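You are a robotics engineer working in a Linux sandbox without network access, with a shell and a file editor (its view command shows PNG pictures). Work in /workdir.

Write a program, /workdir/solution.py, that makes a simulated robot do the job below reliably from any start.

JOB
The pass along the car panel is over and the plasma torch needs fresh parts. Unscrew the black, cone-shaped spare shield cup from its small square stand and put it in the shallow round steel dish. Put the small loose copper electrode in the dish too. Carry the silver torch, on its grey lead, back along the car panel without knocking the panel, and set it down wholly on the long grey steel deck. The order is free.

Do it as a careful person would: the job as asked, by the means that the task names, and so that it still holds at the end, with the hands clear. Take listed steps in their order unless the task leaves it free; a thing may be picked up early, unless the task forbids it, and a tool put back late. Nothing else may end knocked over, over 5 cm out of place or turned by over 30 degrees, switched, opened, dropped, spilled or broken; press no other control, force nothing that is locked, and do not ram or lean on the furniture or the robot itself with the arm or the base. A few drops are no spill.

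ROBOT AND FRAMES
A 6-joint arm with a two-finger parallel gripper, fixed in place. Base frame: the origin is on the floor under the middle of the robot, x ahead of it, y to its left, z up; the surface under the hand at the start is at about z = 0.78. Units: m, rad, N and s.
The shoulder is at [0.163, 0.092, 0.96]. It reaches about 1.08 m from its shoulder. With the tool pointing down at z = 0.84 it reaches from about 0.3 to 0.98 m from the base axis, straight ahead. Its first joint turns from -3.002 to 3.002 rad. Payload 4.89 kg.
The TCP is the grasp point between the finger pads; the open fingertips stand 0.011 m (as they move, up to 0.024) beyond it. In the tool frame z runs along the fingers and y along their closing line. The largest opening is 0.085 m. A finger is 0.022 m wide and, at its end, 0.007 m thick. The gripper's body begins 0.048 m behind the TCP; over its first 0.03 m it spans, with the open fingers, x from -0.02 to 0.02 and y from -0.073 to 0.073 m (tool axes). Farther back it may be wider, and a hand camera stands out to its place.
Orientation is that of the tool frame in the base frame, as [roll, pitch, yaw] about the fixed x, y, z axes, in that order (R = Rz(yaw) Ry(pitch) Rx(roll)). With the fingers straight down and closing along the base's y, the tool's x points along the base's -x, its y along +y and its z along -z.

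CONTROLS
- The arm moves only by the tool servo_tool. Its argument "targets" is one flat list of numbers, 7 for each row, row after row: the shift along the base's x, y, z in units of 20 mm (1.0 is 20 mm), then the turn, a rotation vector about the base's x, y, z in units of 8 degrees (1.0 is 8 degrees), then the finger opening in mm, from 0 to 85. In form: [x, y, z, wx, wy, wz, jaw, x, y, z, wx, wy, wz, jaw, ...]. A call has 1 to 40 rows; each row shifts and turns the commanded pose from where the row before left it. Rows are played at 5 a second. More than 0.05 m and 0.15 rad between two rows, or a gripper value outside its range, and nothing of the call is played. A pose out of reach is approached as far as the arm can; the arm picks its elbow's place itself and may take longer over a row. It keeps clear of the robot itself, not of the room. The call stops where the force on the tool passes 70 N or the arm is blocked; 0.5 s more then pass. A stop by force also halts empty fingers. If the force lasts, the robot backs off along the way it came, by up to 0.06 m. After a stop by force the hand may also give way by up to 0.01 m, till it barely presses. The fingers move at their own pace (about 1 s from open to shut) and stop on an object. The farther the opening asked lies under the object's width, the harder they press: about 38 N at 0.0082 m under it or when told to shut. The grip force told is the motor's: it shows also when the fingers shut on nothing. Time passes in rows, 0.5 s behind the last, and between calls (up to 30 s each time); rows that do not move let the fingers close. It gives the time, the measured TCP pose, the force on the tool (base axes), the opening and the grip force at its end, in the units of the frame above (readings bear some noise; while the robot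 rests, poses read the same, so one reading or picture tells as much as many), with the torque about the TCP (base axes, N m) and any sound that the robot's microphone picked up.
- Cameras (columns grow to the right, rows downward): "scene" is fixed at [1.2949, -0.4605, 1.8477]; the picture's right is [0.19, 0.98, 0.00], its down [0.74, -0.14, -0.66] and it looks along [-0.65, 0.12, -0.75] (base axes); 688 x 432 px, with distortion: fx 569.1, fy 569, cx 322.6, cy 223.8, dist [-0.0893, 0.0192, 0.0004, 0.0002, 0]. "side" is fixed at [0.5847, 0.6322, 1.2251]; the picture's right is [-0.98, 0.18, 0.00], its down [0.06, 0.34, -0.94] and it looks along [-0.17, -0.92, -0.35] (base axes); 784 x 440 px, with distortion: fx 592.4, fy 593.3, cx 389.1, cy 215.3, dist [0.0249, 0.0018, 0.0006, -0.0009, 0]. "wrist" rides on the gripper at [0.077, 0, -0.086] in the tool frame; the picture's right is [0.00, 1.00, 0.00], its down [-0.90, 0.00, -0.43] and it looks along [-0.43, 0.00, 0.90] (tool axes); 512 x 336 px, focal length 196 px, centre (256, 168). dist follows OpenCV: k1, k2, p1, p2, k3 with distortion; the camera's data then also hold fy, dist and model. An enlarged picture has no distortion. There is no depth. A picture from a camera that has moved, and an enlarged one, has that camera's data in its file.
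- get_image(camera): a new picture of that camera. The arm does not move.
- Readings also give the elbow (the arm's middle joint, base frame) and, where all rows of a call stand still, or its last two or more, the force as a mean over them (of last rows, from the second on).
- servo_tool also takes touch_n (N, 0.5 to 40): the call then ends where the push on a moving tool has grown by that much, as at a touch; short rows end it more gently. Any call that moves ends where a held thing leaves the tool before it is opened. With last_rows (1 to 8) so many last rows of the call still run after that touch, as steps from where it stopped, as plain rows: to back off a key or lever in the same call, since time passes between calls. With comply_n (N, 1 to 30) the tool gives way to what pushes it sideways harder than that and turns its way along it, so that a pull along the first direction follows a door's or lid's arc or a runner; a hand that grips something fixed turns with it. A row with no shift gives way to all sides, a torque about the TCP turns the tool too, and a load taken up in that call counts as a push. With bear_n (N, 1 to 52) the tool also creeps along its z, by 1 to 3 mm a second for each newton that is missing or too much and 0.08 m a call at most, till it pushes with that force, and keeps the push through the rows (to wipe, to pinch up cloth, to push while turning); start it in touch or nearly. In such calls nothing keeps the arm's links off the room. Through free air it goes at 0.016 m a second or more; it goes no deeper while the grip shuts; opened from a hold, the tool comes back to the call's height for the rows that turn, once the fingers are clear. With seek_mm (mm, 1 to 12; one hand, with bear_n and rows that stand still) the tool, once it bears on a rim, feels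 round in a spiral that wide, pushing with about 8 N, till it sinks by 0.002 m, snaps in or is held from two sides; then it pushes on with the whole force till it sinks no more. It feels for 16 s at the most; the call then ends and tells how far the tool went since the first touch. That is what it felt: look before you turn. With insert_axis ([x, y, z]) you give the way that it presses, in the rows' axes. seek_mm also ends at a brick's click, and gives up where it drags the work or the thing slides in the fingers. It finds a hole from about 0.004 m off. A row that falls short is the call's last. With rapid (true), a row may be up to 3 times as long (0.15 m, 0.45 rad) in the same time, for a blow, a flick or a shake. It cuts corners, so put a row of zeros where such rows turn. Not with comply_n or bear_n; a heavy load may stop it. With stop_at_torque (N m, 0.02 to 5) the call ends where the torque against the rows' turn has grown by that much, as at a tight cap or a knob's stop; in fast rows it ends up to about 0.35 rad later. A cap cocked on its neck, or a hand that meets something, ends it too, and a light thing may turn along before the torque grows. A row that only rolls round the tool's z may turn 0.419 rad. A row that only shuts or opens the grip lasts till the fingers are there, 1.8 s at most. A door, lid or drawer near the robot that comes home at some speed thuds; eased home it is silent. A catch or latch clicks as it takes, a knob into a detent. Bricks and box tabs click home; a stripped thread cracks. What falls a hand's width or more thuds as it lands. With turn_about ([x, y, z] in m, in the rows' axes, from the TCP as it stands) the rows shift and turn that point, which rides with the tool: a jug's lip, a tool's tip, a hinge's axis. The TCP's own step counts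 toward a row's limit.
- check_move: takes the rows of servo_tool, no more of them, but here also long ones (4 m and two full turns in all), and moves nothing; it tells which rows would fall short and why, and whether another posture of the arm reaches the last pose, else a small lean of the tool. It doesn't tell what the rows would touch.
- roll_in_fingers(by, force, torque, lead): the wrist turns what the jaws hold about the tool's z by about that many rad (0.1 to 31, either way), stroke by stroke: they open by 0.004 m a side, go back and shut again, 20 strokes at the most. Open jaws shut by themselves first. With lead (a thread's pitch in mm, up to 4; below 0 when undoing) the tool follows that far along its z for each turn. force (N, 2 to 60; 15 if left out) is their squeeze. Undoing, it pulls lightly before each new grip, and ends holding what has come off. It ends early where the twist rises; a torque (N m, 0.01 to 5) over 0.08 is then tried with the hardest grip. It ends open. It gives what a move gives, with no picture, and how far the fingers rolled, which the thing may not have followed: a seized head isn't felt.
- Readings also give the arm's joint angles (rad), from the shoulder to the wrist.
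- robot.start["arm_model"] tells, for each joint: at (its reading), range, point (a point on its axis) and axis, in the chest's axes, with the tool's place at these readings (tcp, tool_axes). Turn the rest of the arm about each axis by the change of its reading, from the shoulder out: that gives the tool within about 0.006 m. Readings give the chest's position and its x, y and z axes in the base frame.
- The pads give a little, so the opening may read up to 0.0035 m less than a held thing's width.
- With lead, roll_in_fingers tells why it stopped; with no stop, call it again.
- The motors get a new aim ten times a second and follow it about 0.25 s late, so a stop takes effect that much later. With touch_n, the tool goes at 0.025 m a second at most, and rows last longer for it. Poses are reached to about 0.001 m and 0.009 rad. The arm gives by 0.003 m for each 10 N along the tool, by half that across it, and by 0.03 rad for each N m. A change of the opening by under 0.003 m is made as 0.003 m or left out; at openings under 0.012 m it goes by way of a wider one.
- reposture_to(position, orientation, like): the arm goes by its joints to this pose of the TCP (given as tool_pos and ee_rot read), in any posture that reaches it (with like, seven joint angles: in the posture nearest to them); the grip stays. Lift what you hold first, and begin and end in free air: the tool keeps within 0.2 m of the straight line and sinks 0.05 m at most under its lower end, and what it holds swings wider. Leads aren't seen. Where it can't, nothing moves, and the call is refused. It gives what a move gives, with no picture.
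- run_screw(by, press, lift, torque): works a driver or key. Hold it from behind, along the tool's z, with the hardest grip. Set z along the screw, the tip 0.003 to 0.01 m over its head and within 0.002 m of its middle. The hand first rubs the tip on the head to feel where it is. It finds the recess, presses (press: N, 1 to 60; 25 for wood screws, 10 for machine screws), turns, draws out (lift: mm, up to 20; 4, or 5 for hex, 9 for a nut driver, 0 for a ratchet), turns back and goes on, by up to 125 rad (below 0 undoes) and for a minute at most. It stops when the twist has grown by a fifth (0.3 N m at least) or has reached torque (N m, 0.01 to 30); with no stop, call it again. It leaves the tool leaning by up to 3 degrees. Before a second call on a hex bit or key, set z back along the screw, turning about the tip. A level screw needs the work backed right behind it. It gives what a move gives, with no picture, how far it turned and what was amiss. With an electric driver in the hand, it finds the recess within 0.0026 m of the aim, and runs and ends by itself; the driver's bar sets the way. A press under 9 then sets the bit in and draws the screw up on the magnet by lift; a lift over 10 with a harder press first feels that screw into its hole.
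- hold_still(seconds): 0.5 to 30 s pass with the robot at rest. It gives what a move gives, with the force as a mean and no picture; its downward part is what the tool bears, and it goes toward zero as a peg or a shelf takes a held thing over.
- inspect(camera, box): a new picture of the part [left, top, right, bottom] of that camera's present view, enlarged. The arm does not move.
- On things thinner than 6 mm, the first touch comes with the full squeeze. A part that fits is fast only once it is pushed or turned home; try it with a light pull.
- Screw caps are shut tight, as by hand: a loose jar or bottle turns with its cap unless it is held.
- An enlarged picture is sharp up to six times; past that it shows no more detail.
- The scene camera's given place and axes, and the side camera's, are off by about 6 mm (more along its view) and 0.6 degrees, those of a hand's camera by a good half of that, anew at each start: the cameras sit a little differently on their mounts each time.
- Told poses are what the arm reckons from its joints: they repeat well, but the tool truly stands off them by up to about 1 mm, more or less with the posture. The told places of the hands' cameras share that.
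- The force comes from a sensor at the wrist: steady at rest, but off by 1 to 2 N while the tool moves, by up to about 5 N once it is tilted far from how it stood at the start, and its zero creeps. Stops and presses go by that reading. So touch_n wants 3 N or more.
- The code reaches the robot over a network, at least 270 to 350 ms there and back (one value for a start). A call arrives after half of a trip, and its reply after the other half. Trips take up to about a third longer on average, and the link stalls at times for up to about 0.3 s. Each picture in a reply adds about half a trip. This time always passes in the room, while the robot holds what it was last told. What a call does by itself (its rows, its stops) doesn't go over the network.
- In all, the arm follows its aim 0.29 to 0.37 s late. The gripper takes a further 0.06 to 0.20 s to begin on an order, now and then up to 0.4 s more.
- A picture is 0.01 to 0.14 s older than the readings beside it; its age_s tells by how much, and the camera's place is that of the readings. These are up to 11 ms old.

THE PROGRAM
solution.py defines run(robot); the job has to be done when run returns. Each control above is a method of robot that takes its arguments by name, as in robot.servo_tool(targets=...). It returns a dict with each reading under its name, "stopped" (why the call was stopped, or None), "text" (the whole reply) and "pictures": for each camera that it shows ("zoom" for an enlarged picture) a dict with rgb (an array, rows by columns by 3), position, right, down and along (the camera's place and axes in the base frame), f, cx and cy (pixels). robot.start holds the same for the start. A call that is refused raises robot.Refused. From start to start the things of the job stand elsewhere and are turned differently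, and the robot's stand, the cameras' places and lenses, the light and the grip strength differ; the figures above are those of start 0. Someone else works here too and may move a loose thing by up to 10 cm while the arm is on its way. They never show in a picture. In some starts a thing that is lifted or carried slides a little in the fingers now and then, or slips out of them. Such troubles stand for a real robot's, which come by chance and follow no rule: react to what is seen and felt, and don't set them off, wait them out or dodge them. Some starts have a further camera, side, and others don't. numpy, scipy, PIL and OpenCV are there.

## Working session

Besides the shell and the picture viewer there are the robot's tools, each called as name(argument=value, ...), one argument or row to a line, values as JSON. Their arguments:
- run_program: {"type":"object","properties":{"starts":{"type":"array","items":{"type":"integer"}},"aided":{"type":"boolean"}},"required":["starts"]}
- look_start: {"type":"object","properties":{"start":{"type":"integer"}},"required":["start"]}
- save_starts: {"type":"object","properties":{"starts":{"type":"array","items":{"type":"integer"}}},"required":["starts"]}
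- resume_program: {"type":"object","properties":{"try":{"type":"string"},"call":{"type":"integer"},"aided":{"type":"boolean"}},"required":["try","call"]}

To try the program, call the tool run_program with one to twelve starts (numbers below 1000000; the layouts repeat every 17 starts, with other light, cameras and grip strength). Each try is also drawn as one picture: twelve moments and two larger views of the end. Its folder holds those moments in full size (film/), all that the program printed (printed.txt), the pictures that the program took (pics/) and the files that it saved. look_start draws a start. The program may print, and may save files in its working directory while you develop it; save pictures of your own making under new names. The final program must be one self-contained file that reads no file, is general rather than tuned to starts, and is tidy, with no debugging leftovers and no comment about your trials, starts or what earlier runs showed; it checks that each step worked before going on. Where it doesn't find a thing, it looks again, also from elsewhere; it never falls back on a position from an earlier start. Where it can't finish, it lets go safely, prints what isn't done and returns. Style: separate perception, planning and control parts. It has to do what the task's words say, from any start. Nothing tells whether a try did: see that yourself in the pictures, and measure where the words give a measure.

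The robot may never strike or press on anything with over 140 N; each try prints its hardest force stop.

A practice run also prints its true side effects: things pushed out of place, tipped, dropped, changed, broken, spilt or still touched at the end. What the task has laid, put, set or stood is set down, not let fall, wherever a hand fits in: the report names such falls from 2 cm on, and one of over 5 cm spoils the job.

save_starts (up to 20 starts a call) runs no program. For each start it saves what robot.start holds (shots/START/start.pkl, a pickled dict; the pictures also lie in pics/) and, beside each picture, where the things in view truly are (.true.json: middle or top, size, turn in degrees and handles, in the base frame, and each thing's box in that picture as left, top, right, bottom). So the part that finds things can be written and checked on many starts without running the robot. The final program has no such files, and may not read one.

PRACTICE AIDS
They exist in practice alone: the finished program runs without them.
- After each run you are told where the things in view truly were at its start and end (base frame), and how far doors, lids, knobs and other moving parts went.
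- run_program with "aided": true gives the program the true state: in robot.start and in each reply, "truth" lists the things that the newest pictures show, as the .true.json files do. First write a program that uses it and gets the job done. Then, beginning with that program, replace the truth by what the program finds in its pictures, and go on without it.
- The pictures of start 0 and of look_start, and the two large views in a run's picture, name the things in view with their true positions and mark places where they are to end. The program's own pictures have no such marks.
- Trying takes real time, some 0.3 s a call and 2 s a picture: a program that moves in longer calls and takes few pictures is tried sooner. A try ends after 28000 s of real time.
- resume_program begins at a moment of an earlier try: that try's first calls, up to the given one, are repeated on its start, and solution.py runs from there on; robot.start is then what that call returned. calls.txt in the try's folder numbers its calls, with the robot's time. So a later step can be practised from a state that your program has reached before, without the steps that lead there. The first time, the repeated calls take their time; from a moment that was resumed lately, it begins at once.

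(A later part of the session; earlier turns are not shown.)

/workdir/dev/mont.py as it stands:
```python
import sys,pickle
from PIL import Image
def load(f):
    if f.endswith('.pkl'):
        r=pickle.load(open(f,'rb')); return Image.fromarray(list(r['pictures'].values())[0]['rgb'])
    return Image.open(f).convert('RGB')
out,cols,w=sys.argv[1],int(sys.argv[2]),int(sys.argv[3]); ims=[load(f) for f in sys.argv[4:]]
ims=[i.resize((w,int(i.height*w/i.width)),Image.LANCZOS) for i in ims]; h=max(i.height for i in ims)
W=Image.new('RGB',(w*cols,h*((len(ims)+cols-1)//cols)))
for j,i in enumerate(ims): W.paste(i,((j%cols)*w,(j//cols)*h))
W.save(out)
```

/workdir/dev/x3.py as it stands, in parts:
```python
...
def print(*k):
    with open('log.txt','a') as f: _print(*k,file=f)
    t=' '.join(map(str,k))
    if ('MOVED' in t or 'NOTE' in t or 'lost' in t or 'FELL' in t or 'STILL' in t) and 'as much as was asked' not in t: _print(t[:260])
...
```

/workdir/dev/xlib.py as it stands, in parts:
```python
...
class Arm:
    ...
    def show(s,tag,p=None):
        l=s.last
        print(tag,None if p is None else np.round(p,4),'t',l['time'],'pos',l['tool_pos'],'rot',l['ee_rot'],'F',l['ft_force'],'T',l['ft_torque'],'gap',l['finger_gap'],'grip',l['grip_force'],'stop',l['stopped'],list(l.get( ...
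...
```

run_program(
  starts=[7,12,13,14,15,16,17,18,19,20,21,25],
  aided=true,
)

```text
start 7: the program ran to its end; ended at 321 s after 167 calls; force stops 0; side effects: none; picture: runs/012_start7/film.png
truly, at the start (base frame, m): left cup stand middle [0.528, -0.18, 0.797], turned 135.0 degrees; spare shield cup middle [0.528, -0.18, 0.84], turned 135.0 degrees; steel parts dish middle [0.702, 0.053, 0.801], turned 33.0 degrees; spare electrode middle [0.608, -0.149, 0.785], turned 49.0 degrees; plasma torch middle [0.227, -0.636, 0.871], turned 133.0 degrees; tape measure middle [0.474, 0.057, 0.813], turned -145.0 degrees
truly, at the end (base frame, m): left cup stand middle [0.529, -0.18, 0.797], turned 136.0 degrees; spare shield cup middle [0.713, 0.042, 0.831], turned 169.0 degrees; steel parts dish middle [0.702, 0.053, 0.801], turned 33.0 degrees; spare electrode middle [0.682, 0.071, 0.799], turned 90.0 degrees; plasma torch middle [0.766, -0.216, 0.872], turned 122.0 degrees; steel deck top [1.068, -0.502, 0.78], turned 135.0 degrees; shield cup middle [0.862, -0.158, 0.81], turned 122.0 degrees; tape measure middle [0.474, 0.057, 0.813], turned -145.0 degrees
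truly, parts that move: near right strap turns from 0 (shut) to 50 (open) degrees: -0 at the start, -0 to -0 on the way, -0 at the end
   MOVED spare electrode 24.5 [0.2751, 0.1143, 0.785] [0.244, 0.1567, 0.785] 49.0 34.0 2 tcp [0.2758, 0.1145, 0.8297]
   MOVED spare electrode None [0.244, 0.1567, 0.785] [0.2369, 0.1666, 0.785] 34.0 32.0 2 tcp [0.2758, 0.1145, 0.8297]
   NOTE 97.3 [0.2395, 0.037, 0.834] [-0.9, -0.1, -0.3] 0.072 ['out of reach, approached as far as the arm can: row 19 (row 19: joint 6 at its end (1 is at the shoulder); short by 0.001 m and 0.105 rad)']
   NOTE 103.3 [0.2396, 0.0372, 0.8342] [-1.5, 1.0, 5.1] 0.0488 ['out of reach, approached as far as the arm can: row 1 (row 1: joint 6 at its end (1 is at the shoulder); short by 0.0 m and 0.279 rad)']
   MOVED left cup stand 109.6 [0.2397, 0.0379, 0.797] [0.2397, 0.0365, 0.807] 136.0 136.0 0 tcp [0.2397, 0.0362, 0.8442]
STILL ON
   MOVED left cup stand 112.3 [0.2397, 0.0365, 0.807] [0.2397, 0.0365, 0.798] 136.0 136.0 0 tcp [0.2397, 0.0365, 0.835]
   MOVED left cup stand 129.3 [0.2397, 0.0365, 0.797] [0.2397, 0.0365, 0.807] 136.0 136.0 0 tcp [0.2403, 0.0358, 0.844]
STILL ON
   MOVED left cup stand 131.5 [0.2397, 0.0365, 0.807] [0.2397, 0.0365, 0.798] 136.0 136.0 0 tcp [0.2404, 0.0356, 0.8351]
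   MOVED left cup stand 148.4 [0.2397, 0.0365, 0.797] [0.2404, 0.0358, 0.806] 136.0 136.0 0 tcp [0.2398, 0.036, 0.8433]
STILL ON
   MOVED left cup stand 150.6 [0.2404, 0.0358, 0.806] [0.2404, 0.0358, 0.797] 136.0 136.0 0 tcp [0.2399, 0.0359, 0.8343]
   MOVED left cup stand 171.0 [0.2404, 0.0358, 0.797] [0.2404, 0.0358, 0.808] 136.0 136.0 0 tcp [0.2408, 0.0362, 0.8442]
STILL ON
   MOVED left cup stand 173.2 [0.2404, 0.0358, 0.808] [0.2404, 0.0358, 0.797] 136.0 136.0 0 tcp [0.241, 0.0361, 0.8336]
   MOVED left cup stand 191.9 [0.2404, 0.0358, 0.797] [0.2411, 0.0365, 0.807] 137.0 137.0 0 tcp [0.2408, 0.0361, 0.844]
STILL ON
   MOVED left cup stand 194.1 [0.2411, 0.0365, 0.807] [0.2411, 0.0365, 0.797] 137.0 137.0 0 tcp [0.241, 0.0363, 0.834]
   MOVED left cup stand 214.8 [0.2397, 0.0365, 0.797] [0.2404, 0.0372, 0.808] 137.0 137.0 0 tcp [0.2403, 0.0366, 0.8454]
STILL ON
   MOVED left cup stand 217.0 [0.2404, 0.0372, 0.808] [0.2397, 0.0365, 0.798] 137.0 137.0 0 tcp [0.2401, 0.0366, 0.8355]

start 12: the program ran to its end; ended at 174 s after 101 calls; force stops 0; side effects: none; picture: runs/012_start12/film.png
truly, at the start (base frame, m): left cup stand middle [0.646, -0.179, 0.797], turned 135.0 degrees; spare shield cup middle [0.646, -0.179, 0.84], turned 135.0 degrees; steel parts dish middle [0.653, -0.016, 0.801], turned 135.0 degrees; spare electrode middle [0.782, -0.03, 0.785], turned 95.0 degrees; plasma torch middle [0.298, -0.636, 0.871], turned 133.0 degrees; steel deck top [1.138, -0.502, 0.78], turned 135.0 degrees; near right strap nut middle [0.598, -0.465, 0.812], turned 135.0 degrees
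truly, at the end (base frame, m): left cup stand middle [0.646, -0.179, 0.797], turned 136.0 degrees; spare shield cup middle [0.663, -0.028, 0.831], turned -68.0 degrees; steel parts dish middle [0.653, -0.016, 0.801], turned 135.0 degrees; spare electrode middle [0.631, 0.005, 0.799], turned 90.0 degrees; plasma torch middle [0.837, -0.216, 0.872], turned 123.0 degrees; steel deck top [1.138, -0.502, 0.78], turned 135.0 degrees; shield cup middle [0.933, -0.157, 0.81], turned 123.0 degrees; tape measure middle [0.592, 0.058, 0.813], turned -145.0 degrees
truly, parts that move: near right strap turns from 0 (shut) to 50 (open) degrees: -0 at the start, -0 to -0 on the way, -0 at the end

start 13: the program ran to its end; ended at 178 s after 101 calls; force stops 0; side effects: none; picture: runs/012_start13/film.png
truly, at the start (base frame, m): left cup stand middle [0.58, -0.184, 0.797], turned 135.0 degrees; spare shield cup middle [0.58, -0.184, 0.84], turned 135.0 degrees; steel parts dish middle [0.641, -0.02, 0.801], turned 51.0 degrees; spare electrode middle [0.82, -0.109, 0.785], turned 119.0 degrees; plasma torch middle [0.227, -0.636, 0.871], turned 133.0 degrees; steel deck top [1.068, -0.502, 0.78], turned 135.0 degrees; tape measure middle [0.527, 0.053, 0.813], turned -145.0 degrees
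truly, at the end (base frame, m): left cup stand middle [0.581, -0.182, 0.797], turned 138.0 degrees; spare shield cup middle [0.654, -0.029, 0.831], turned -63.0 degrees; steel parts dish middle [0.641, -0.02, 0.801], turned 51.0 degrees; spare electrode middle [0.62, 0.001, 0.799], turned 90.0 degrees; plasma torch middle [0.764, -0.217, 0.872], turned 122.0 degrees; steel deck top [1.068, -0.502, 0.78], turned 135.0 degrees; shield cup middle [0.861, -0.16, 0.81], turned 122.0 degrees; tape measure middle [0.527, 0.053, 0.813], turned -145.0 degrees
truly, parts that move: near right strap turns from 0 (shut) to 50 (open) degrees: -0 at the start, -0 to -0 on the way, -0 at the end

start 14: the program ran to its end; ended at 184 s after 102 calls; force stops 0; side effects: none; picture: runs/012_start14/film.png
truly, at the start (base frame, m): left cup stand middle [0.71, 0.003, 0.797], turned 135.0 degrees; spare shield cup middle [0.71, 0.003, 0.84], turned 135.0 degrees; steel parts dish middle [0.757, 0.149, 0.801], turned -138.0 degrees; spare electrode middle [0.935, 0.025, 0.785], turned -11.0 degrees; plasma torch middle [0.298, -0.565, 0.871], turned 133.0 degrees; steel deck top [1.138, -0.431, 0.78], turned 135.0 degrees; tape measure middle [0.657, 0.24, 0.813], turned -145.0 degrees
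truly, at the end (base frame, m): left cup stand middle [0.709, 0.003, 0.797], turned 136.0 degrees; spare shield cup middle [0.769, 0.139, 0.831], turned -85.0 degrees; steel parts dish middle [0.757, 0.149, 0.801], turned -138.0 degrees; spare electrode middle [0.734, 0.17, 0.799], turned -89.0 degrees; plasma torch middle [0.837, -0.146, 0.872], turned 122.0 degrees; steel deck top [1.138, -0.431, 0.78], turned 135.0 degrees; shield cup middle [0.934, -0.088, 0.81], turned 122.0 degrees
truly, parts that move: near right strap turns from 0 (shut) to 50 (open) degrees: -0 at the start, -0 to -0 on the way, -0 at the end

start 15: the program ran to its end; ended at 177 s after 101 calls; force stops 0; side effects: none; picture: runs/012_start15/film.png
truly, at the start (base frame, m): left cup stand middle [0.689, -0.152, 0.797], turned 135.0 degrees; spare shield cup middle [0.689, -0.152, 0.84], turned 135.0 degrees; steel parts dish middle [0.697, 0.011, 0.801], turned 135.0 degrees; spare electrode middle [0.842, -0.028, 0.785], turned -104.0 degrees; plasma torch middle [0.333, -0.6, 0.871], turned 133.0 degrees; tape measure middle [0.636, 0.085, 0.813], turned -145.0 degrees
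truly, at the end (base frame, m): left cup stand middle [0.689, -0.152, 0.797], turned 136.0 degrees; spare shield cup middle [0.708, 0.001, 0.831], turned -73.0 degrees; steel parts dish middle [0.697, 0.011, 0.801], turned 135.0 degrees; spare electrode middle [0.674, 0.033, 0.799], turned -88.0 degrees; plasma torch middle [0.864, -0.186, 0.872], turned 122.0 degrees; steel deck top [1.174, -0.467, 0.78], turned 135.0 degrees; shield cup middle [0.961, -0.128, 0.81], turned 122.0 degrees; tape measure middle [0.636, 0.085, 0.813], turned -145.0 degrees
truly, parts that move: near right strap turns from 0 (shut) to 50 (open) degrees: -0 at the start, -0 to -0 on the way, -0 at the end

start 16: the program ran to its end; ended at 181 s after 102 calls; force stops 0; side effects: none; picture: runs/012_start16/film.png
truly, at the start (base frame, m): left cup stand middle [0.648, -0.129, 0.797], turned 135.0 degrees; spare shield cup middle [0.648, -0.129, 0.84], turned 135.0 degrees; steel parts dish middle [0.73, 0.071, 0.801], turned -124.0 degrees; spare electrode middle [0.608, 0.02, 0.785], turned 82.0 degrees; plasma torch middle [0.298, -0.636, 0.871], turned 133.0 degrees; steel deck top [1.138, -0.502, 0.78], turned 135.0 degrees
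truly, at the end (base frame, m): left cup stand middle [0.648, -0.129, 0.797], turned 135.0 degrees; spare shield cup middle [0.716, -0.017, 0.831], turned -74.0 degrees; steel parts dish middle [0.706, -0.006, 0.801], turned -122.0 degrees; spare electrode middle [0.685, 0.016, 0.799], turned 90.0 degrees; plasma torch middle [0.834, -0.218, 0.872], turned 122.0 degrees; steel deck top [1.138, -0.502, 0.78], turned 135.0 degrees; shield cup middle [0.931, -0.16, 0.81], turned 122.0 degrees; tape measure middle [0.595, 0.108, 0.813], turned -145.0 degrees
truly, parts that move: near right strap turns from 0 (shut) to 50 (open) degrees: -0 at the start, -0 to -0 on the way, -0 at the end
   MOVED steel parts dish 26.5 [0.1556, 0.3059, 0.801] [0.193, 0.2345, 0.801] -124.0 -122.0 0 tcp [0.1059, 0.1839, 0.8299]

start 17: the program ran to its end; ended at 187 s after 101 calls; force stops 0; side effects: none; picture: runs/012_start17/film.png
truly, at the start (base frame, m): left cup stand middle [0.624, -0.083, 0.797], turned 135.0 degrees; spare shield cup middle [0.624, -0.083, 0.84], turned 135.0 degrees; steel parts dish middle [0.481, 0.054, 0.801], turned -135.0 degrees; spare electrode middle [0.789, -0.247, 0.785], turned -92.0 degrees; plasma torch middle [0.227, -0.636, 0.871], turned 133.0 degrees; steel deck top [1.068, -0.502, 0.78], turned 135.0 degrees; near right strap nut middle [0.527, -0.465, 0.812], turned 135.0 degrees; near right strap middle [0.554, -0.466, 0.805], turned to -0.0 degrees (shut 0.0, open 50.0); shield cup middle [0.309, -0.558, 0.809], turned 133.0 degrees
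truly, at the end (base frame, m): left cup stand middle [0.624, -0.083, 0.797], turned 135.0 degrees; spare shield cup middle [0.491, 0.043, 0.831], turned -77.0 degrees; steel parts dish middle [0.481, 0.054, 0.801], turned -135.0 degrees; spare electrode middle [0.459, 0.076, 0.799], turned -90.0 degrees; plasma torch middle [0.766, -0.218, 0.872], turned 122.0 degrees; steel deck top [1.068, -0.502, 0.78], turned 135.0 degrees; shield cup middle [0.863, -0.16, 0.81], turned 122.0 degrees
truly, parts that move: near right strap turns from 0 (shut) to 50 (open) degrees: -0 at the start, -0 to -0 on the way, -0 at the end

start 18: the program ran to its end; ended at 187 s after 101 calls; force stops 0; side effects: none; picture: runs/012_start18/film.png
truly, at the start (base frame, m): left cup stand middle [0.668, -0.039, 0.797], turned 135.0 degrees; spare shield cup middle [0.668, -0.039, 0.84], turned 135.0 degrees; steel parts dish middle [0.766, 0.053, 0.801], turned -49.0 degrees; spare electrode middle [0.83, -0.194, 0.785], turned -134.0 degrees; plasma torch middle [0.262, -0.6, 0.871], turned 133.0 degrees; steel deck top [1.103, -0.467, 0.78], turned 135.0 degrees; near right strap nut middle [0.562, -0.429, 0.812], turned 135.0 degrees; near right strap middle [0.589, -0.43, 0.805], turned to -0.0 degrees (shut 0.0, open 50.0); shield cup middle [0.344, -0.523, 0.809], turned 133.0 degrees
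truly, at the end (base frame, m): left cup stand middle [0.668, -0.038, 0.797], turned 137.0 degrees; spare shield cup middle [0.777, 0.044, 0.831], turned -83.0 degrees; steel parts dish middle [0.766, 0.053, 0.801], turned -49.0 degrees; spare electrode middle [0.741, 0.075, 0.799], turned -87.0 degrees; plasma torch middle [0.802, -0.18, 0.872], turned 123.0 degrees; steel deck top [1.103, -0.467, 0.78], turned 135.0 degrees; shield cup middle [0.898, -0.121, 0.81], turned 123.0 degrees
truly, parts that move: near right strap turns from 0 (shut) to 50 (open) degrees: -0 at the start, -0 to -0 on the way, -0 at the end
   MOVED spare electrode 24.6 [0.4646, 0.1892, 0.785] [0.4398, 0.1418, 0.785] -134.0 -146.0 2 tcp [0.4649, 0.1881, 0.8306]

start 19: the program ran to its end; ended at 183 s after 101 calls; force stops 0; side effects: none; picture: runs/012_start19/film.png
truly, at the start (base frame, m): left cup stand middle [0.608, -0.212, 0.797], turned 135.0 degrees; spare shield cup middle [0.608, -0.212, 0.84], turned 135.0 degrees; steel parts dish middle [0.74, -0.008, 0.801], turned 44.0 degrees; spare electrode middle [0.841, -0.084, 0.785], turned -169.0 degrees; plasma torch middle [0.227, -0.636, 0.871], turned 133.0 degrees; steel deck top [1.068, -0.502, 0.78], turned 135.0 degrees; near right strap nut middle [0.527, -0.465, 0.812], turned 135.0 degrees; near right strap middle [0.554, -0.466, 0.805], turned to -0.0 degrees (shut 0.0, open 50.0); shield cup middle [0.309, -0.558, 0.809], turned 133.0 degrees
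truly, at the end (base frame, m): left cup stand middle [0.608, -0.212, 0.797], turned 135.0 degrees; spare shield cup middle [0.75, -0.02, 0.831], turned -62.0 degrees; steel parts dish middle [0.74, -0.008, 0.801], turned 44.0 degrees; spare electrode middle [0.72, 0.015, 0.799], turned -92.0 degrees; plasma torch middle [0.768, -0.215, 0.872], turned 122.0 degrees; steel deck top [1.068, -0.502, 0.78], turned 135.0 degrees; shield cup middle [0.865, -0.156, 0.81], turned 122.0 degrees; tape measure middle [0.555, 0.025, 0.813], turned -145.0 degrees
truly, parts that move: near right strap turns from 0 (shut) to 50 (open) degrees: -0 at the start, -0 to -0 on the way, -0 at the end
   MOVED spare electrode 24.4 [0.3939, 0.325, 0.785] [0.3896, 0.2331, 0.785] -169.0 169.0 2 tcp [0.3934, 0.3247, 0.8301]

start 20: the program ran to its end; ended at 180 s after 102 calls; force stops 0; side effects: electrode on the floor; parts dish on the floor; parts dish was pushed out of place; cup peg was pushed out of place; picture: runs/012_start20/film.png
truly, at the start (base frame, m): left cup stand middle [0.607, -0.1, 0.797], turned 135.0 degrees; spare shield cup middle [0.607, -0.1, 0.84], turned 135.0 degrees; steel parts dish middle [0.798, 0.037, 0.801], turned -40.0 degrees; spare electrode middle [0.772, -0.241, 0.785], turned -31.0 degrees; plasma torch middle [0.262, -0.6, 0.871], turned 133.0 degrees; steel deck top [1.103, -0.467, 0.78], turned 135.0 degrees; tape measure middle [0.554, 0.137, 0.813], turned -145.0 degrees
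truly, at the end (base frame, m): left cup stand middle [0.679, -0.015, 0.797], turned 135.0 degrees; spare shield cup middle [0.679, -0.015, 0.842], turned -84.0 degrees; steel parts dish middle [0.653, -0.024, 0.021], turned -70.0 degrees; spare electrode middle [0.762, -0.079, 0.005], turned -96.0 degrees; plasma torch middle [0.8, -0.181, 0.872], turned 122.0 degrees; steel deck top [1.103, -0.467, 0.78], turned 135.0 degrees; shield cup middle [0.897, -0.122, 0.81], turned 122.0 degrees; tape measure middle [0.554, 0.137, 0.813], turned -145.0 degrees
truly, parts that move: near right strap turns from 0 (shut) to 50 (open) degrees: -0 at the start, -0 to -0 on the way, -0 at the end; near left strap turns from 0 (shut) to 50 (open) degrees: 0 at the start, 0 to 0 on the way, 0 at the end
   MOVED left cup stand 105.7 [0.2404, 0.098, 0.797] [0.2934, 0.3306, 0.797] 135.0 135.0 0 tcp [0.2939, 0.3311, 0.869]
   MOVED steel parts dish 105.7 [0.2786, 0.3299, 0.801] [0.2715, 0.3582, 0.152] -40.0 -57.0 137 tcp [0.2939, 0.3311, 0.869]
   MOVED spare electrode 105.7 [0.2482, 0.3292, 0.799] [0.3295, 0.3554, 0.016] -90.0 121.0 35 tcp [0.2939, 0.3311, 0.869]
   NOTE 105.7 [0.2939, 0.3311, 0.869] [-1.2, -1.4, 1.6] 0.032 ['heard: thud, thud']
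   MOVED steel parts dish None [0.2715, 0.3582, 0.152] [0.2121, 0.2083, 0.056] -57.0 -37.0 52 tcp [0.2939, 0.3311, 0.869]
   MOVED spare electrode None [0.3295, 0.3554, 0.016] [0.3458, 0.2203, 0.01] 121.0 112.0 45 tcp [0.2939, 0.3311, 0.869]
   MOVED left cup stand 108.0 [0.2942, 0.3314, 0.797] [0.227, 0.2076, 0.798] 135.0 135.0 0 tcp [0.227, 0.2076, 0.87]
   MOVED steel parts dish 108.0 [0.2121, 0.2083, 0.056] [0.2192, 0.1843, 0.021] -37.0 -70.0 0 tcp [0.227, 0.2076, 0.87]
   MOVED spare electrode 108.0 [0.3458, 0.2203, 0.01] [0.3352, 0.2225, 0.005] 112.0 -96.0 120 tcp [0.227, 0.2076, 0.87]

start 21: the program ran to its end; ended at 182 s after 101 calls; force stops 0; side effects: none; picture: runs/012_start21/film.png
truly, at the start (base frame, m): left cup stand middle [0.682, -0.095, 0.797], turned 135.0 degrees; spare shield cup middle [0.682, -0.095, 0.84], turned 135.0 degrees; steel parts dish middle [0.689, 0.067, 0.801], turned 135.0 degrees; spare electrode middle [0.763, -0.059, 0.785], turned 28.0 degrees; plasma torch middle [0.262, -0.671, 0.871], turned 133.0 degrees; steel deck top [1.103, -0.537, 0.78], turned 135.0 degrees; tape measure middle [0.629, 0.142, 0.813], turned -145.0 degrees
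truly, at the end (base frame, m): left cup stand middle [0.682, -0.095, 0.797], turned 135.0 degrees; spare shield cup middle [0.7, 0.056, 0.831], turned -78.0 degrees; steel parts dish middle [0.689, 0.067, 0.801], turned 135.0 degrees; spare electrode middle [0.669, 0.088, 0.799], turned 90.0 degrees; plasma torch middle [0.8, -0.254, 0.872], turned 122.0 degrees; steel deck top [1.103, -0.537, 0.78], turned 135.0 degrees; shield cup middle [0.897, -0.196, 0.81], turned 122.0 degrees
truly, parts that move: near right strap turns from 0 (shut) to 50 (open) degrees: -0 at the start, -0 to -0 on the way, -0 at the end

start 25: the program ran to its end; ended at 319 s after 166 calls; force stops 0; side effects: none; picture: runs/012_start25/film.png
truly, at the start (base frame, m): left cup stand middle [0.617, -0.221, 0.797], turned 135.0 degrees; spare shield cup middle [0.617, -0.221, 0.84], turned 135.0 degrees; steel parts dish middle [0.624, -0.058, 0.801], turned 135.0 degrees; spare electrode middle [0.808, -0.137, 0.785], turned 95.0 degrees; plasma torch middle [0.227, -0.636, 0.871], turned 133.0 degrees; steel deck top [1.068, -0.502, 0.78], turned 135.0 degrees; tape measure middle [0.563, 0.016, 0.813], turned -145.0 degrees
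truly, at the end (base frame, m): left cup stand middle [0.617, -0.221, 0.797], turned 136.0 degrees; spare shield cup middle [0.634, -0.069, 0.831], turned 159.0 degrees; steel parts dish middle [0.624, -0.058, 0.801], turned 135.0 degrees; spare electrode middle [0.603, -0.037, 0.799], turned 90.0 degrees; plasma torch middle [0.766, -0.217, 0.872], turned 122.0 degrees; steel deck top [1.068, -0.502, 0.78], turned 135.0 degrees; shield cup middle [0.863, -0.159, 0.81], turned 122.0 degrees; tape measure middle [0.563, 0.016, 0.813], turned -145.0 degrees
truly, parts that move: near right strap turns from 0 (shut) to 50 (open) degrees: -0 at the start, -0 to -0 on the way, -0 at the end
   NOTE 98.3 [0.332, 0.0708, 0.8345] [-0.1, 0.3, 0.5] 0.0724 ['out of reach, approached as far as the arm can: row 19 (row 19: joint 6 at its end (1 is at the shoulder); short by 0.001 m and 0.087 rad)']
   NOTE 104.5 [0.3321, 0.0711, 0.8346] [-2.6, -1.9, 4.8] 0.0488 ['out of reach, approached as far as the arm can: row 1 (row 1: joint 6 at its end (1 is at the shoulder); short by 0.0 m and 0.262 rad)']
   MOVED left cup stand 111.2 [0.3309, 0.0725, 0.797] [0.3302, 0.0718, 0.807] 135.0 135.0 0 tcp [0.3317, 0.0722, 0.8447]
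STILL ON
   MOVED left cup stand 114.1 [0.3302, 0.0718, 0.807] [0.3309, 0.0725, 0.797] 135.0 135.0 0 tcp [0.3316, 0.0724, 0.8348]
   MOVED left cup stand 131.6 [0.3309, 0.0711, 0.797] [0.3302, 0.0704, 0.807] 136.0 136.0 0 tcp [0.3325, 0.0694, 0.8439]
STILL ON
   MOVED left cup stand 133.9 [0.3302, 0.0704, 0.807] [0.3302, 0.0704, 0.797] 136.0 136.0 0 tcp [0.3324, 0.0694, 0.8342]
   MOVED left cup stand 151.1 [0.3323, 0.0697, 0.797] [0.3323, 0.0697, 0.807] 136.0 136.0 0 tcp [0.3319, 0.0699, 0.8434]
STILL ON
   MOVED left cup stand 153.3 [0.3323, 0.0697, 0.807] [0.3323, 0.0697, 0.797] 136.0 136.0 0 tcp [0.3321, 0.07, 0.8337]
   MOVED left cup stand 172.6 [0.3316, 0.069, 0.797] [0.3316, 0.069, 0.807] 136.0 136.0 0 tcp [0.3317, 0.0694, 0.8446]
STILL ON
   MOVED left cup stand 174.8 [0.3316, 0.069, 0.807] [0.3316, 0.069, 0.797] 136.0 136.0 0 tcp [0.3316, 0.0693, 0.8348]
   MOVED left cup stand 192.1 [0.3316, 0.069, 0.797] [0.3309, 0.0697, 0.806] 136.0 136.0 0 tcp [0.332, 0.0694, 0.8432]
STILL ON
   MOVED left cup stand 194.4 [0.3309, 0.0697, 0.806] [0.3309, 0.0697, 0.797] 136.0 136.0 0 tcp [0.332, 0.0697, 0.8338]
   MOVED left cup stand 212.0 [0.3323, 0.0697, 0.797] [0.3323, 0.0697, 0.807] 136.0 136.0 0 tcp [0.3326, 0.0696, 0.8437]
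STILL ON
   MOVED left cup stand 214.3 [0.3323, 0.0697, 0.807] [0.3323, 0.0697, 0.797] 136.0 136.0 0 tcp [0.3326, 0.0694, 0.8344]
```

```bash
cd /workdir/runs/012_start20; grep -v MOVED log.txt | sed -n 5,16p | cut -c1-200; python3 ../../dev/mont.py ../../dev/a.png 4 500 *cgrip.pkl *cturned.pkl *cup_up.pkl *cheld.pkl *dish_c.pkl
```

```text
e put 41.5 [0.2486, 0.3292, 0.93] [-0.1, 0.0, -0.2] 0.026 0.2 | [0.2482, 0.3292, 0.799] -90.0 2 0.793
turned 70.1 [0.2411, 0.0984, 0.8295] [-5.8, 2.9, 40.2] 0.0496 34.3 | [0.2411, 0.0987, 0.841] 62.0 0 0.804
   stand 70.1 [0.2411, 0.0984, 0.8295] [-5.8, 2.9, 40.2] 0.0496 34.3 | [0.2411, 0.0987, 0.797] 135.0 0 0.78
turned 91.0 [0.2411, 0.0976, 0.8351] [0.7, -2.2, 6.5] 0.05 34.4 | [0.2404, 0.098, 0.842] -10.0 0 0.805
   stand 91.0 [0.2411, 0.0976, 0.8351] [0.7, -2.2, 6.5] 0.05 34.4 | [0.2411, 0.0973, 0.797] 135.0 0 0.78
cup up 96.9 [0.2409, 0.0974, 0.8472] [0.0, -0.2, 2.9] 0.0456 31.4 | [0.2404, 0.098, 0.842] -11.0 0 0.805
   stand 96.9 [0.2409, 0.0974, 0.8472] [0.0, -0.2, 2.9] 0.0456 31.4 | [0.2411, 0.0973, 0.797] 136.0 0 0.78
   NOTE 105.7 [0.2939, 0.3311, 0.869] [-1.2, -1.4, 1.6] 0.032 ['heard: thud, thud']
c carried 105.7 [0.2939, 0.3311, 0.869] [-1.2, -1.4, 1.6] 0.032 33.2 | [0.2942, 0.3314, 0.842] -84.0 0 0.805
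   NOTE 111.0 [0.2309, 0.2102, 0.8551] [-3.3, 0.9, 5.6] 0.04 ["stopped in row 1: the force on the tool changed by as much as was asked; the commanded pose now lies on the row's line, as far along as t
c touch 111.0 [0.2309, 0.2102, 0.8551] [-3.3, 0.9, 5.6] 0.04 24.1 | [0.2312, 0.209, 0.842] -84.0 0 0.804
c put 116.6 [0.23, 0.2108, 0.9475] [-0.1, 0.2, -1.2] 0.0852 0.1 | [0.2312, 0.209, 0.842] -84.0 0 0.805
```

View /workdir/dev/a.png

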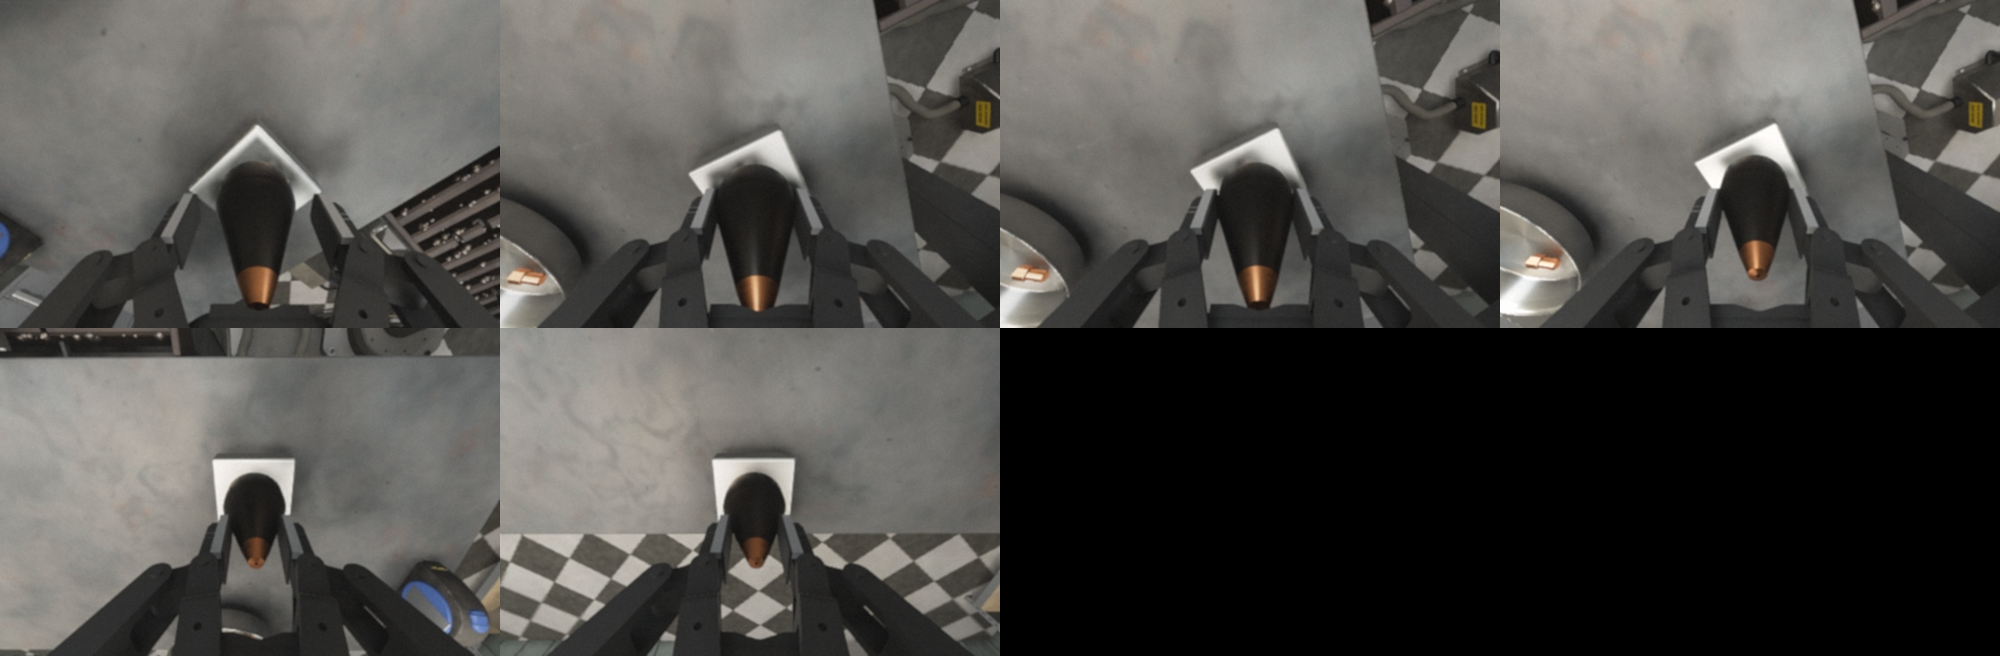

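```bash
cd /workdir/runs; python3 - <<'E'
import glob,re,ast
for d in sorted(glob.glob('01[12]_*')):
    out=[]
    for l in open(d+'/log.txt'):
        m=re.match(r'(e grip|e carried|e touch|cup up|c carried|c touch|t grip|t go|t touch) ([\d.]+) (\[.*?\]) (\[.*?\]) ([\d.]+) ([\d.]+) \| (\[.*?\]) (\S+) (\S+)',l)
        if m:
            p=ast.literal_eval(m[3]); q=ast.literal_eval(m[7]); out.append(f"{m[1][0]}{(p[2]-q[2])*1000:.0f}"+(f"/{m[9]}" if m[1][0]=='t' else '')); g=m[6]
    print(d,g if out else '',' '.join(out))
E
```

```text
011_start10 40.8 e20 e19 e20 c-8 c-8 c-8 t73/90 t73/90 t73/89 t73/89 t72/87 t73/88 t74/88 t74/87 t73/88 t77/94
011_start11 23.2 e20 e20 e19 c-7 c-8 c-7 t73/90 t74/90 t73/87 t73/87 t73/83 t75/83 t80/90 t80/90 t81/92 t83/94
011_start3 39.6 e21 e20 e20 c-8 c-8 c-7 t73/90 t73/90 t73/88 t73/88 t72/86 t72/85 t73/88 t73/87 t74/90 t77/94
011_start4 28.3 e20 e20 e20 c-8 c-7 c-8 t73/90 t73/90 t72/87 t73/87 t72/85 t72/84 t76/89 t75/88 t76/91 t78/94
011_start5 43.6 e21 e20 e21 c-7 c-7 c-7 t74/90 t73/90 t73/90 t74/90 t72/88 t74/90 t73/88 t74/88 t74/89 t76/94
011_start6 39.0 e21 e20 e21 c-7 c-7 c-7 t73/90 t72/90 t73/88 t72/88 t72/86 t72/85 t74/88 t74/88 t75/90 t78/94
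011_start7  
011_start9 39.6 e21 e20 e21 c-7 c-8 c-7 t74/90 t74/90 t73/88 t73/88 t73/86 t73/85 t74/88 t74/87 t75/90 t78/94
012_start12 35.6 e20 e20 e20 c-8 c-7 c-7 t73/90 t73/90 t73/87 t72/87 t72/86 t72/84 t74/88 t74/88 t76/90 t78/94
012_start13 42.7 e20 e20 e20 c-6 c-8 c-7 t74/90 t74/90 t73/89 t74/89 t73/87 t73/89 t74/88 t74/88 t74/88 t77/94
012_start14 32.4 e20 e20 e20 c-8 c-8 c-7 t72/90 t72/90 t72/88 t72/88 t71/86 t72/85 t73/88 t73/88 t74/90 t77/94
012_start15 34.9 e20 e20 e20 c-8 c-8 c-7 t74/90 t74/90 t73/87 t77/87 t79/84 t80/84 t90/90 t90/90 t91/92 t93/94
012_start16 22.0 e21 e21 e20 c-7 c-8 c-8 t73/90 t73/90 t73/87 t81/88 t79/84 t81/84 t85/91 t85/91 t86/92 t87/94
012_start17 33.1 e20 e20 e19 c-7 c-7 c-7 t73/90 t73/90 t73/88 t73/88 t72/86 t73/84 t74/88 t75/88 t77/90 t79/94
012_start18 30.1 e20 e19 e19 c-7 c-7 c-7 t73/90 t74/90 t73/87 t73/87 t71/84 t72/83 t76/89 t76/89 t78/91 t79/94
012_start19 31.0 e19 e20 e17 c-7 c-7 c-7 t73/90 t73/90 t73/87 t73/87 t72/85 t72/84 t75/89 t75/88 t77/91 t78/94
012_start20 35.2 e21 e20 e20 c5 c27 c13 t73/90 t72/90 t73/88 t73/88 t72/86 t72/84 t75/88 t74/88 t75/90 t78/94
012_start21 21.6 e20 e20 e20 c-8 c-8 c-8 t74/90 t74/90 t74/87 t74/87 t73/84 t77/84 t81/90 t82/90 t83/92 t84/94
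012_start25 26.9 e21 e21 e20 c-6 c-7 c-8 c-6 c-8 c-7 c-8 c-8 c-9 t73/90 t73/90 t73/87 t73/87 t72/84 t73/83 t77/89 t78/90 t78/91 t80/94
012_start7 26.7 e20 e19 e19 c-7 c-7 c-8 c-8 c-8 c-8 c-9 c-8 c-8 t73/90 t73/90 t73/87 t73/87 t73/85 t73/83 t76/89 t76/89 t77/91 t80/94
```

```bash
cd /workdir; mkdir -p src; cat > src/a_head.py <<'E'
"""Unscrew the spare shield cup, put it and the electrode in the dish, and bring the torch to the deck."""
import itertools
from dataclasses import dataclass, field

import cv2
import numpy as np
from scipy.optimize import minimize
from scipy.spatial.transform import Rotation

# ---------------------------------------------------------------------------------------------
# Shapes of the things and of the hand (m)
# ---------------------------------------------------------------------------------------------
UP = np.array([0.0, 0.0, 1.0])
DECK_Z, DECK_WIDTH = 0.78, 0.39
DISH_RIM_R, DISH_RIM_Z = 0.0735, DECK_Z + 0.0415
DISH_FLOOR_R, DISH_FLOOR_Z = 0.055, DECK_Z + 0.0135
STAND_SIDE, STAND_TOP_Z, STAND_PEG_Z = 0.07, DECK_Z + 0.022, DECK_Z + 0.034
CUP_R, CUP_SKIRT, CUP_NECK, CUP_HEIGHT = 0.025, 0.02, 0.064, 0.075
CUP_NECK_R, CUP_TIP_R = 0.0088, 0.0043
ELECTRODE_R, ELECTRODE_LENGTH = 0.006, 0.024
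# The torch is measured from the middle of the grip block on its post, forward along its barrel.
BLOCK_LENGTH, BLOCK_WIDTH, BLOCK_HEIGHT, BLOCK_TOP = 0.044, 0.036, 0.036, 0.182
POST_LENGTH, POST_WIDTH = 0.03, 0.022
TORCH_R, TORCH_REAR, TORCH_NOSE = 0.0295, -0.09, 0.171
PALM = 0.048


def direction(angle):
    """Level unit vector at this angle from the base's x."""
    return np.array([np.cos(angle), np.sin(angle), 0.0])


def bearing(vector):
    return float(np.arctan2(vector[1], vector[0]))


def wrap(angle, period=2 * np.pi):
    return (angle + period / 2) % period - period / 2


def at_height(point, z):
    return np.array([point[0], point[1], z])


def level_distance(a, b):
    return float(np.hypot(a[0] - b[0], a[1] - b[1]))


E
cat > src/b_view.py <<'E'
# ---------------------------------------------------------------------------------------------
# Perception: pictures
# ---------------------------------------------------------------------------------------------
class Grid:
    """A level raster about a centre; its columns run along `angle`, its rows a quarter turn on."""

    def __init__(self, centre, half, step, angle=0.0):
        self.centre, self.step = at_height(centre, 0.0), step
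        self.axes = np.array([direction(angle), direction(angle + np.pi / 2)])
        self.middle = np.round(np.broadcast_to(half, 2) / step).astype(int)
        self.xs, self.ys = (np.arange(-n, n + 1) * step for n in self.middle)
        self.shape = (len(self.ys), len(self.xs))

    def points(self, z):
        return self.centre + self.xs[None, :, None] * self.axes[0] + self.ys[:, None, None] * self.axes[1] + z * UP

    def point(self, column, row, z=0.0):
        return self.centre + (np.array([column, row]) - self.middle) * self.step @ self.axes + z * UP

    def cells(self, points):
        """Column and row, with fractions, of points in the base frame."""
        return (np.asarray(points) - self.centre) @ self.axes.T / self.step + self.middle


class View:
    """One picture with its camera. `hand` tells what hides part of a wrist picture."""

    # Below which slope of the view the hand begins, at the sides and in the middle, and how wide that middle is.
    HIDDEN = {"open": (0.09, 0.50, 0.24), "narrow": (0.06, 0.06, 0.24), "cup": (0.08, -0.13, 0.22)}

    def __init__(self, picture, hand=None):
        self.position = np.array(picture["position"], float)
        self.axes = np.array([picture["right"], picture["down"], picture["along"]], float)
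        self.focal = np.array([picture["f"], picture.get("fy", picture["f"])], float)
        self.centre = np.array([picture["cx"], picture["cy"]], float) - 0.5
        self.dist = np.array(picture.get("dist", np.zeros(5)), float)
        self.hand = hand
        rgb = np.asarray(picture["rgb"], np.float32)
        self.size = np.array(rgb.shape[1::-1])
        self.rgb = cv2.GaussianBlur(rgb * self._white_balance(rgb), (0, 0), 0.7)
        self.grey = self.rgb.mean(2)
        self._plans = {}

    @staticmethod
    def _white_balance(rgb):
        pixels = rgb[::3, ::3].reshape(-1, 3)
        pixels = pixels[(pixels.min(1) > 45) & (pixels.max(1) < 235)]
        if len(pixels) < 50:
            return np.ones(3, np.float32)
        return 1 / np.median(pixels / pixels.mean(1, keepdims=True), axis=0)

    def project(self, points):
        """Pixels of these points, and whether each is in the picture and not behind the hand."""
        local = (np.asarray(points, float) - self.position) @ self.axes.T
        depth = np.maximum(local[..., 2], 1e-3)
        x, y = local[..., 0] / depth, local[..., 1] / depth
        r2 = x * x + y * y
        seen = (local[..., 2] > 0.02) & (r2 < 3.0) & ~self._behind_hand(x, y)
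        if self.dist.any():
            k1, k2, p1, p2, k3 = self.dist
            seen &= r2 < 1.2
            gain = 1 + r2 * (k1 + r2 * (k2 + r2 * k3))
            x, y = x * gain + 2 * p1 * x * y + p2 * (r2 + 2 * x * x), y * gain + p1 * (r2 + 2 * y * y) + 2 * p2 * x * y
        pixels = np.clip(np.stack([x, y], -1) * self.focal + self.centre, -1e4, 1e4)
        return pixels, seen & np.all((pixels >= 1) & (pixels <= self.size - 2), -1)

    def _behind_hand(self, x, y):
        if self.hand is None:
            return np.zeros(np.shape(x), bool)
        sides, middle, width = self.HIDDEN[self.hand]
        return y > np.where(np.abs(x) < width, middle, sides)

    def free_pixels(self):
        columns, rows = np.meshgrid(np.arange(self.size[0]), np.arange(self.size[1]))
        return ~self._behind_hand((columns - self.centre[0]) / self.focal[0], (rows - self.centre[1]) / self.focal[1])

    def ray(self, pixel):
        matrix = np.array([[self.focal[0], 0, self.centre[0]], [0, self.focal[1], self.centre[1]], [0, 0, 1]])
        x, y = cv2.undistortPoints(np.array([[pixel]], float), matrix, self.dist)[0, 0]
        ray = np.array([x, y, 1.0]) @ self.axes
        return ray / np.linalg.norm(ray)

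    def on_level(self, pixel, z):
        ray = self.ray(pixel)
        return self.position + ray * (z - self.position[2]) / min(ray[2], -1e-3)

    def pixel_size(self, point):
        return float(np.linalg.norm(point - self.position) / self.focal[0])

    def plan(self, image, grid, z):
        """An image of this view as seen from straight above on the level z, and where it is known."""
        pixels, seen = self.project(grid.points(z))
        shrink = grid.step / self.pixel_size(at_height(grid.centre, z))
        if shrink > 1.3:
            image = cv2.GaussianBlur(image, (0, 0), 0.4 * shrink)
        pixels = pixels.astype(np.float32)
        return cv2.remap(image, pixels[..., 0], pixels[..., 1], cv2.INTER_LINEAR, borderMode=cv2.BORDER_REPLICATE), seen

    def slopes(self, grid, z):
        """Change of log brightness per cell of the plan, as complex numbers, and where it is known."""
        key = (grid, z)
        if key not in self._plans:
            light, seen = self.plan(np.log(self.grey + 12), grid, z)
            light = cv2.GaussianBlur(light, (0, 0), 0.7)
            slope = cv2.Sobel(light, cv2.CV_32F, 1, 0) / 8 + 1j * cv2.Sobel(light, cv2.CV_32F, 0, 1) / 8
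            seen = cv2.erode(seen.astype(np.uint8), np.ones((3, 3), np.uint8)).astype(bool)
            self._plans[key] = (slope * seen, seen)
        return self._plans[key]

    def copper(self):
        """0 to 1 for each pixel: orange, but not the yellow of brass."""
        red, green, blue = (self.rgb[..., i] for i in range(3))
        warmth = (red - blue) / (red + blue + 25)
        redness = (red - green) / np.maximum(red - blue, 1)
        bright = np.clip((red - 0.45 * np.median(self.grey)) / 15, 0, 1)
        return np.clip((warmth - 0.10) / 0.10, 0, 1) * np.clip((redness - 0.30) / 0.15, 0, 1) * bright


E
cat > src/c_deck.py <<'E'
# ---------------------------------------------------------------------------------------------
# Perception: the deck
# ---------------------------------------------------------------------------------------------
@dataclass
class Deck:
    """The deck's top. `end` is the middle of the end by the robot; `angle` runs from there along it."""
    end: np.ndarray
    angle: float
    length: float

    @property
    def along(self):
        return direction(self.angle)

    @property
    def across(self):
        return direction(self.angle + np.pi / 2)

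    def point(self, along, across, z=DECK_Z):
        return at_height(self.end + along * self.along + across * self.across, z)

    def margin(self, points):
        """How far inside the deck's edges these points are."""
        offset = np.asarray(points) - self.end
        along, across = offset @ self.along, offset @ self.across
        return np.minimum(np.minimum(along, self.length - along), DECK_WIDTH / 2 - np.abs(across))


def plain_grey(views, grid):
    """From -1 to 1 for each cell at deck height: how plain and grey the views find it (0: unseen)."""
    total, count = np.zeros(grid.shape), np.zeros(grid.shape)
    for view in views:
        slope, seen = view.slopes(grid, DECK_Z)
        colour, _ = view.plan(view.rgb, grid, DECK_Z)
        rough = cv2.blur((np.abs(slope) > 0.045).astype(np.float32), (7, 7))
        tint = cv2.blur(np.ptp(colour, axis=2) / (colour.mean(2) + 20), (5, 5))
        total += seen * np.where((rough < 0.08) & (tint < 0.13), 1.0, -1.5)
        count += seen
    return np.clip(total / np.maximum(count, 1), -1, 1).astype(np.float32)


def best_run(values):
    """For each row: the largest sum of neighbouring values, and the columns where that run begins and ends."""
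    sums = np.cumsum(np.pad(values, ((0, 0), (1, 0))), axis=1)
    gains = sums - np.minimum.accumulate(sums, axis=1)
    last = gains.argmax(1)
    first = np.array([row[:n + 1].argmin() for row, n in zip(sums, last)])
    return gains.max(1), first, last


def find_deck(views):
    """The plain grey strip of the deck's width, or None."""
    grid = Grid([0.55, 0.0], 0.9, 0.006)
    plain = plain_grey(views, grid)
    inner, outer = int(DECK_WIDTH / grid.step) - 4, int(DECK_WIDTH / grid.step) + 10
    best = (0.0,)
    for angle in np.radians(np.arange(0, 180, 1.5)):
        turned = Grid(grid.centre, 0.9, grid.step, angle)
        cells = grid.cells(turned.points(0.0)).astype(np.float32)
        values = cv2.remap(plain, cells[..., 0], cells[..., 1], cv2.INTER_LINEAR)
        inside, both = (cv2.boxFilter(values, -1, (1, n | 1), normalize=False) for n in (inner, outer))
        gains, first, last = best_run(inside - 1.5 * (both - inside))
        row = gains.argmax()
        if gains[row] > best[0]:
            best = (gains[row], turned.point(first[row], row), turned.point(last[row], row))
    if best[0] * grid.step ** 2 < 0.08:
        return None
    near, far = sorted(best[1:], key=np.linalg.norm)
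    return fit_deck_edges(views, Deck(near, bearing(far - near), level_distance(near, far)))


def fit_deck_edges(views, deck):
    """The deck, shifted and turned onto the long edges and the end that the views show."""
    reach = min(deck.length, 0.8)
    best = (-1.0,)
    for angle in deck.angle + np.radians(np.arange(-3, 3.1, 0.5)):
        grid = Grid(deck.point(reach / 2, 0), (reach / 2 + 0.15, DECK_WIDTH / 2 + 0.04), 0.003, angle)
        edges, seen = 0, 0
        for view in views:
            slope, known = view.slopes(grid, DECK_Z)
            edges, seen = edges + (slope ** 2).real / (np.abs(slope) ** 2 + 0.03 ** 2), seen + known
        sides = np.abs(grid.xs) < reach / 2 - 0.03
        rows = -edges[:, sides].sum(1) / np.maximum(seen[:, sides].sum(1), sides.sum())
        width = int(round(DECK_WIDTH / grid.step))
        rows = cv2.GaussianBlur(rows[:, None], (1, 0), 0, sigmaY=1.0)[:, 0]
        pairs = rows[:-width] + rows[width:]
        row = int(pairs.argmax())
        if pairs[row] > best[0]:
            strip = slice(row + 3, row + width - 2)
            columns = edges[strip].sum(0) / np.maximum(seen[strip].sum(0), width)
            column = int(np.where(grid.xs < 0.06 - reach / 2, columns, -1).argmax())
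            best = (pairs[row], grid.point(column, row + width / 2), angle)
    return Deck(best[1], best[2], deck.length + float((deck.end - best[1]) @ deck.along))


E
cat > dev/ds.py <<'E'
import glob,pickle,sys,os,numpy as np,importlib.util,time
def build():
    src=''.join(open(f).read() for f in sorted(glob.glob('/workdir/src/[a-z]_*.py')))
    open('/workdir/dev/sol.py','w').write(src)
build(); sys.path.insert(0,'/workdir/dev')
import sol as S, cv2
from PIL import Image
RUNS=[d for d in sorted(glob.glob('/workdir/runs/01[12]_*')) if not d.endswith('011_start7')]
def load(d,pat,hand='open'):
    out=[]
    for f in sorted(glob.glob(f'{d}/[0-9][0-9]_{pat}.pkl')):
        r=pickle.load(open(f,'rb')); v=S.View(list(r['pictures'].values())[0],hand); v.T=r['T']; v.f=f; v.tool=r['tool']; out.append(v)
    return out
def C(v,n): return np.array(v.T[n]['centre'])
E,D,K,ST,TN='spare electrode','steel parts dish','spare shield cup','left cup stand','plasma torch'
def tile(ims,cols,out='/workdir/dev/a.png'):
    h=max(i.shape[0] for i in ims); w=max(i.shape[1] for i in ims)
    W=np.zeros((h*((len(ims)+cols-1)//cols),w*cols,3),np.uint8)
    for j,i in enumerate(ims):
        i=np.clip(i,0,255).astype(np.uint8); i=np.dstack([i]*3) if i.ndim==2 else i
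        W[(j//cols)*h:(j//cols)*h+i.shape[0],(j%cols)*w:(j%cols)*w+i.shape[1]]=i
    Image.fromarray(W).save(out)
E
cat > dev/t_deck.py <<'E'
from ds import *
ims=[]
for d in RUNS:
    vs=load(d,'sweep'); t=time.time(); k=S.find_deck(vs); t=time.time()-t
    o=C(vs[0],TN)*[1,1,0]+[0.3327-0.227,-0.0353+0.636,0]; U=S.direction(-np.pi/4); V=S.direction(np.pi/4)
    k2=S.fit_deck_edges(load(d,'deck'),k)
    print(d[-8:],*[f'| {(q.end-o)@U:.4f} {(q.end-o)@V:.4f} {np.degrees(q.angle):.1f} {q.length:.2f}' for q in (k,k2)],f'{t:.1f}s')
    ims.append(127+127*S.plain_grey(vs,S.Grid([.55,0],.9,.006)))
tile(ims[:12],6)
E
cd dev; python3 t_deck.py
```

```text
_start10 | 0.2037 0.1951 -46.0 0.82 | 0.2077 0.1946 -45.5 0.82 1.1s
_start11 | -0.0098 0.1825 -44.5 0.99 | -0.0089 0.1860 -45.0 0.99 0.9s
1_start3 | -0.0091 0.1863 -44.5 1.04 | -0.0111 0.1868 -45.0 1.04 0.9s
1_start4 | -0.0097 0.1869 -44.5 0.99 | -0.0118 0.1874 -45.0 0.99 0.9s
1_start5 | -0.0105 0.1861 -45.5 0.99 | -0.0035 0.1856 -45.0 0.98 0.9s
1_start6 | -0.0105 0.1884 -45.0 0.99 | -0.0095 0.1924 -46.0 0.99 0.9s
1_start9 | -0.0052 0.1929 -45.5 1.03 | -0.0012 0.1924 -45.0 1.03 1.0s
_start12 | 0.2211 0.1842 -44.5 0.76 | 0.2301 0.1875 -45.0 0.75 0.9s
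_start13 | 0.2637 0.1898 -45.0 0.76 | 0.1331 0.1868 -45.0 0.90 0.8s
_start14 | -0.0084 0.1847 -45.0 1.04 | -0.0074 0.1847 -45.0 1.04 0.9s
_start15 | -0.0096 0.1780 -43.5 0.99 | -0.0118 0.1860 -45.5 0.99 0.8s
_start16 | 0.2255 0.1794 -45.0 0.75 | 0.0860 0.1854 -45.0 0.89 0.8s
_start17 | -0.0083 0.1906 -45.0 1.04 | -0.0103 0.1911 -45.5 1.04 0.8s
_start18 | -0.0046 0.1928 -46.0 1.03 | -0.0066 0.1924 -45.5 1.04 0.9s
_start19 | -0.0083 0.1957 -46.5 1.04 | -0.0045 0.1908 -44.5 1.03 1.0s
_start20 | -0.0123 0.1929 -45.0 1.04 | -0.0173 0.1899 -45.0 1.04 0.9s
_start21 | -0.0038 0.1876 -45.0 0.98 | -0.0058 0.1936 -45.0 0.98 0.9s
_start25 | -0.0083 0.1846 -45.0 1.04 | -0.0013 0.1846 -45.0 1.03 0.8s
2_start7 | -0.0083 0.1884 -45.5 1.04 | -0.0043 0.1853 -45.5 1.03 0.7s
```

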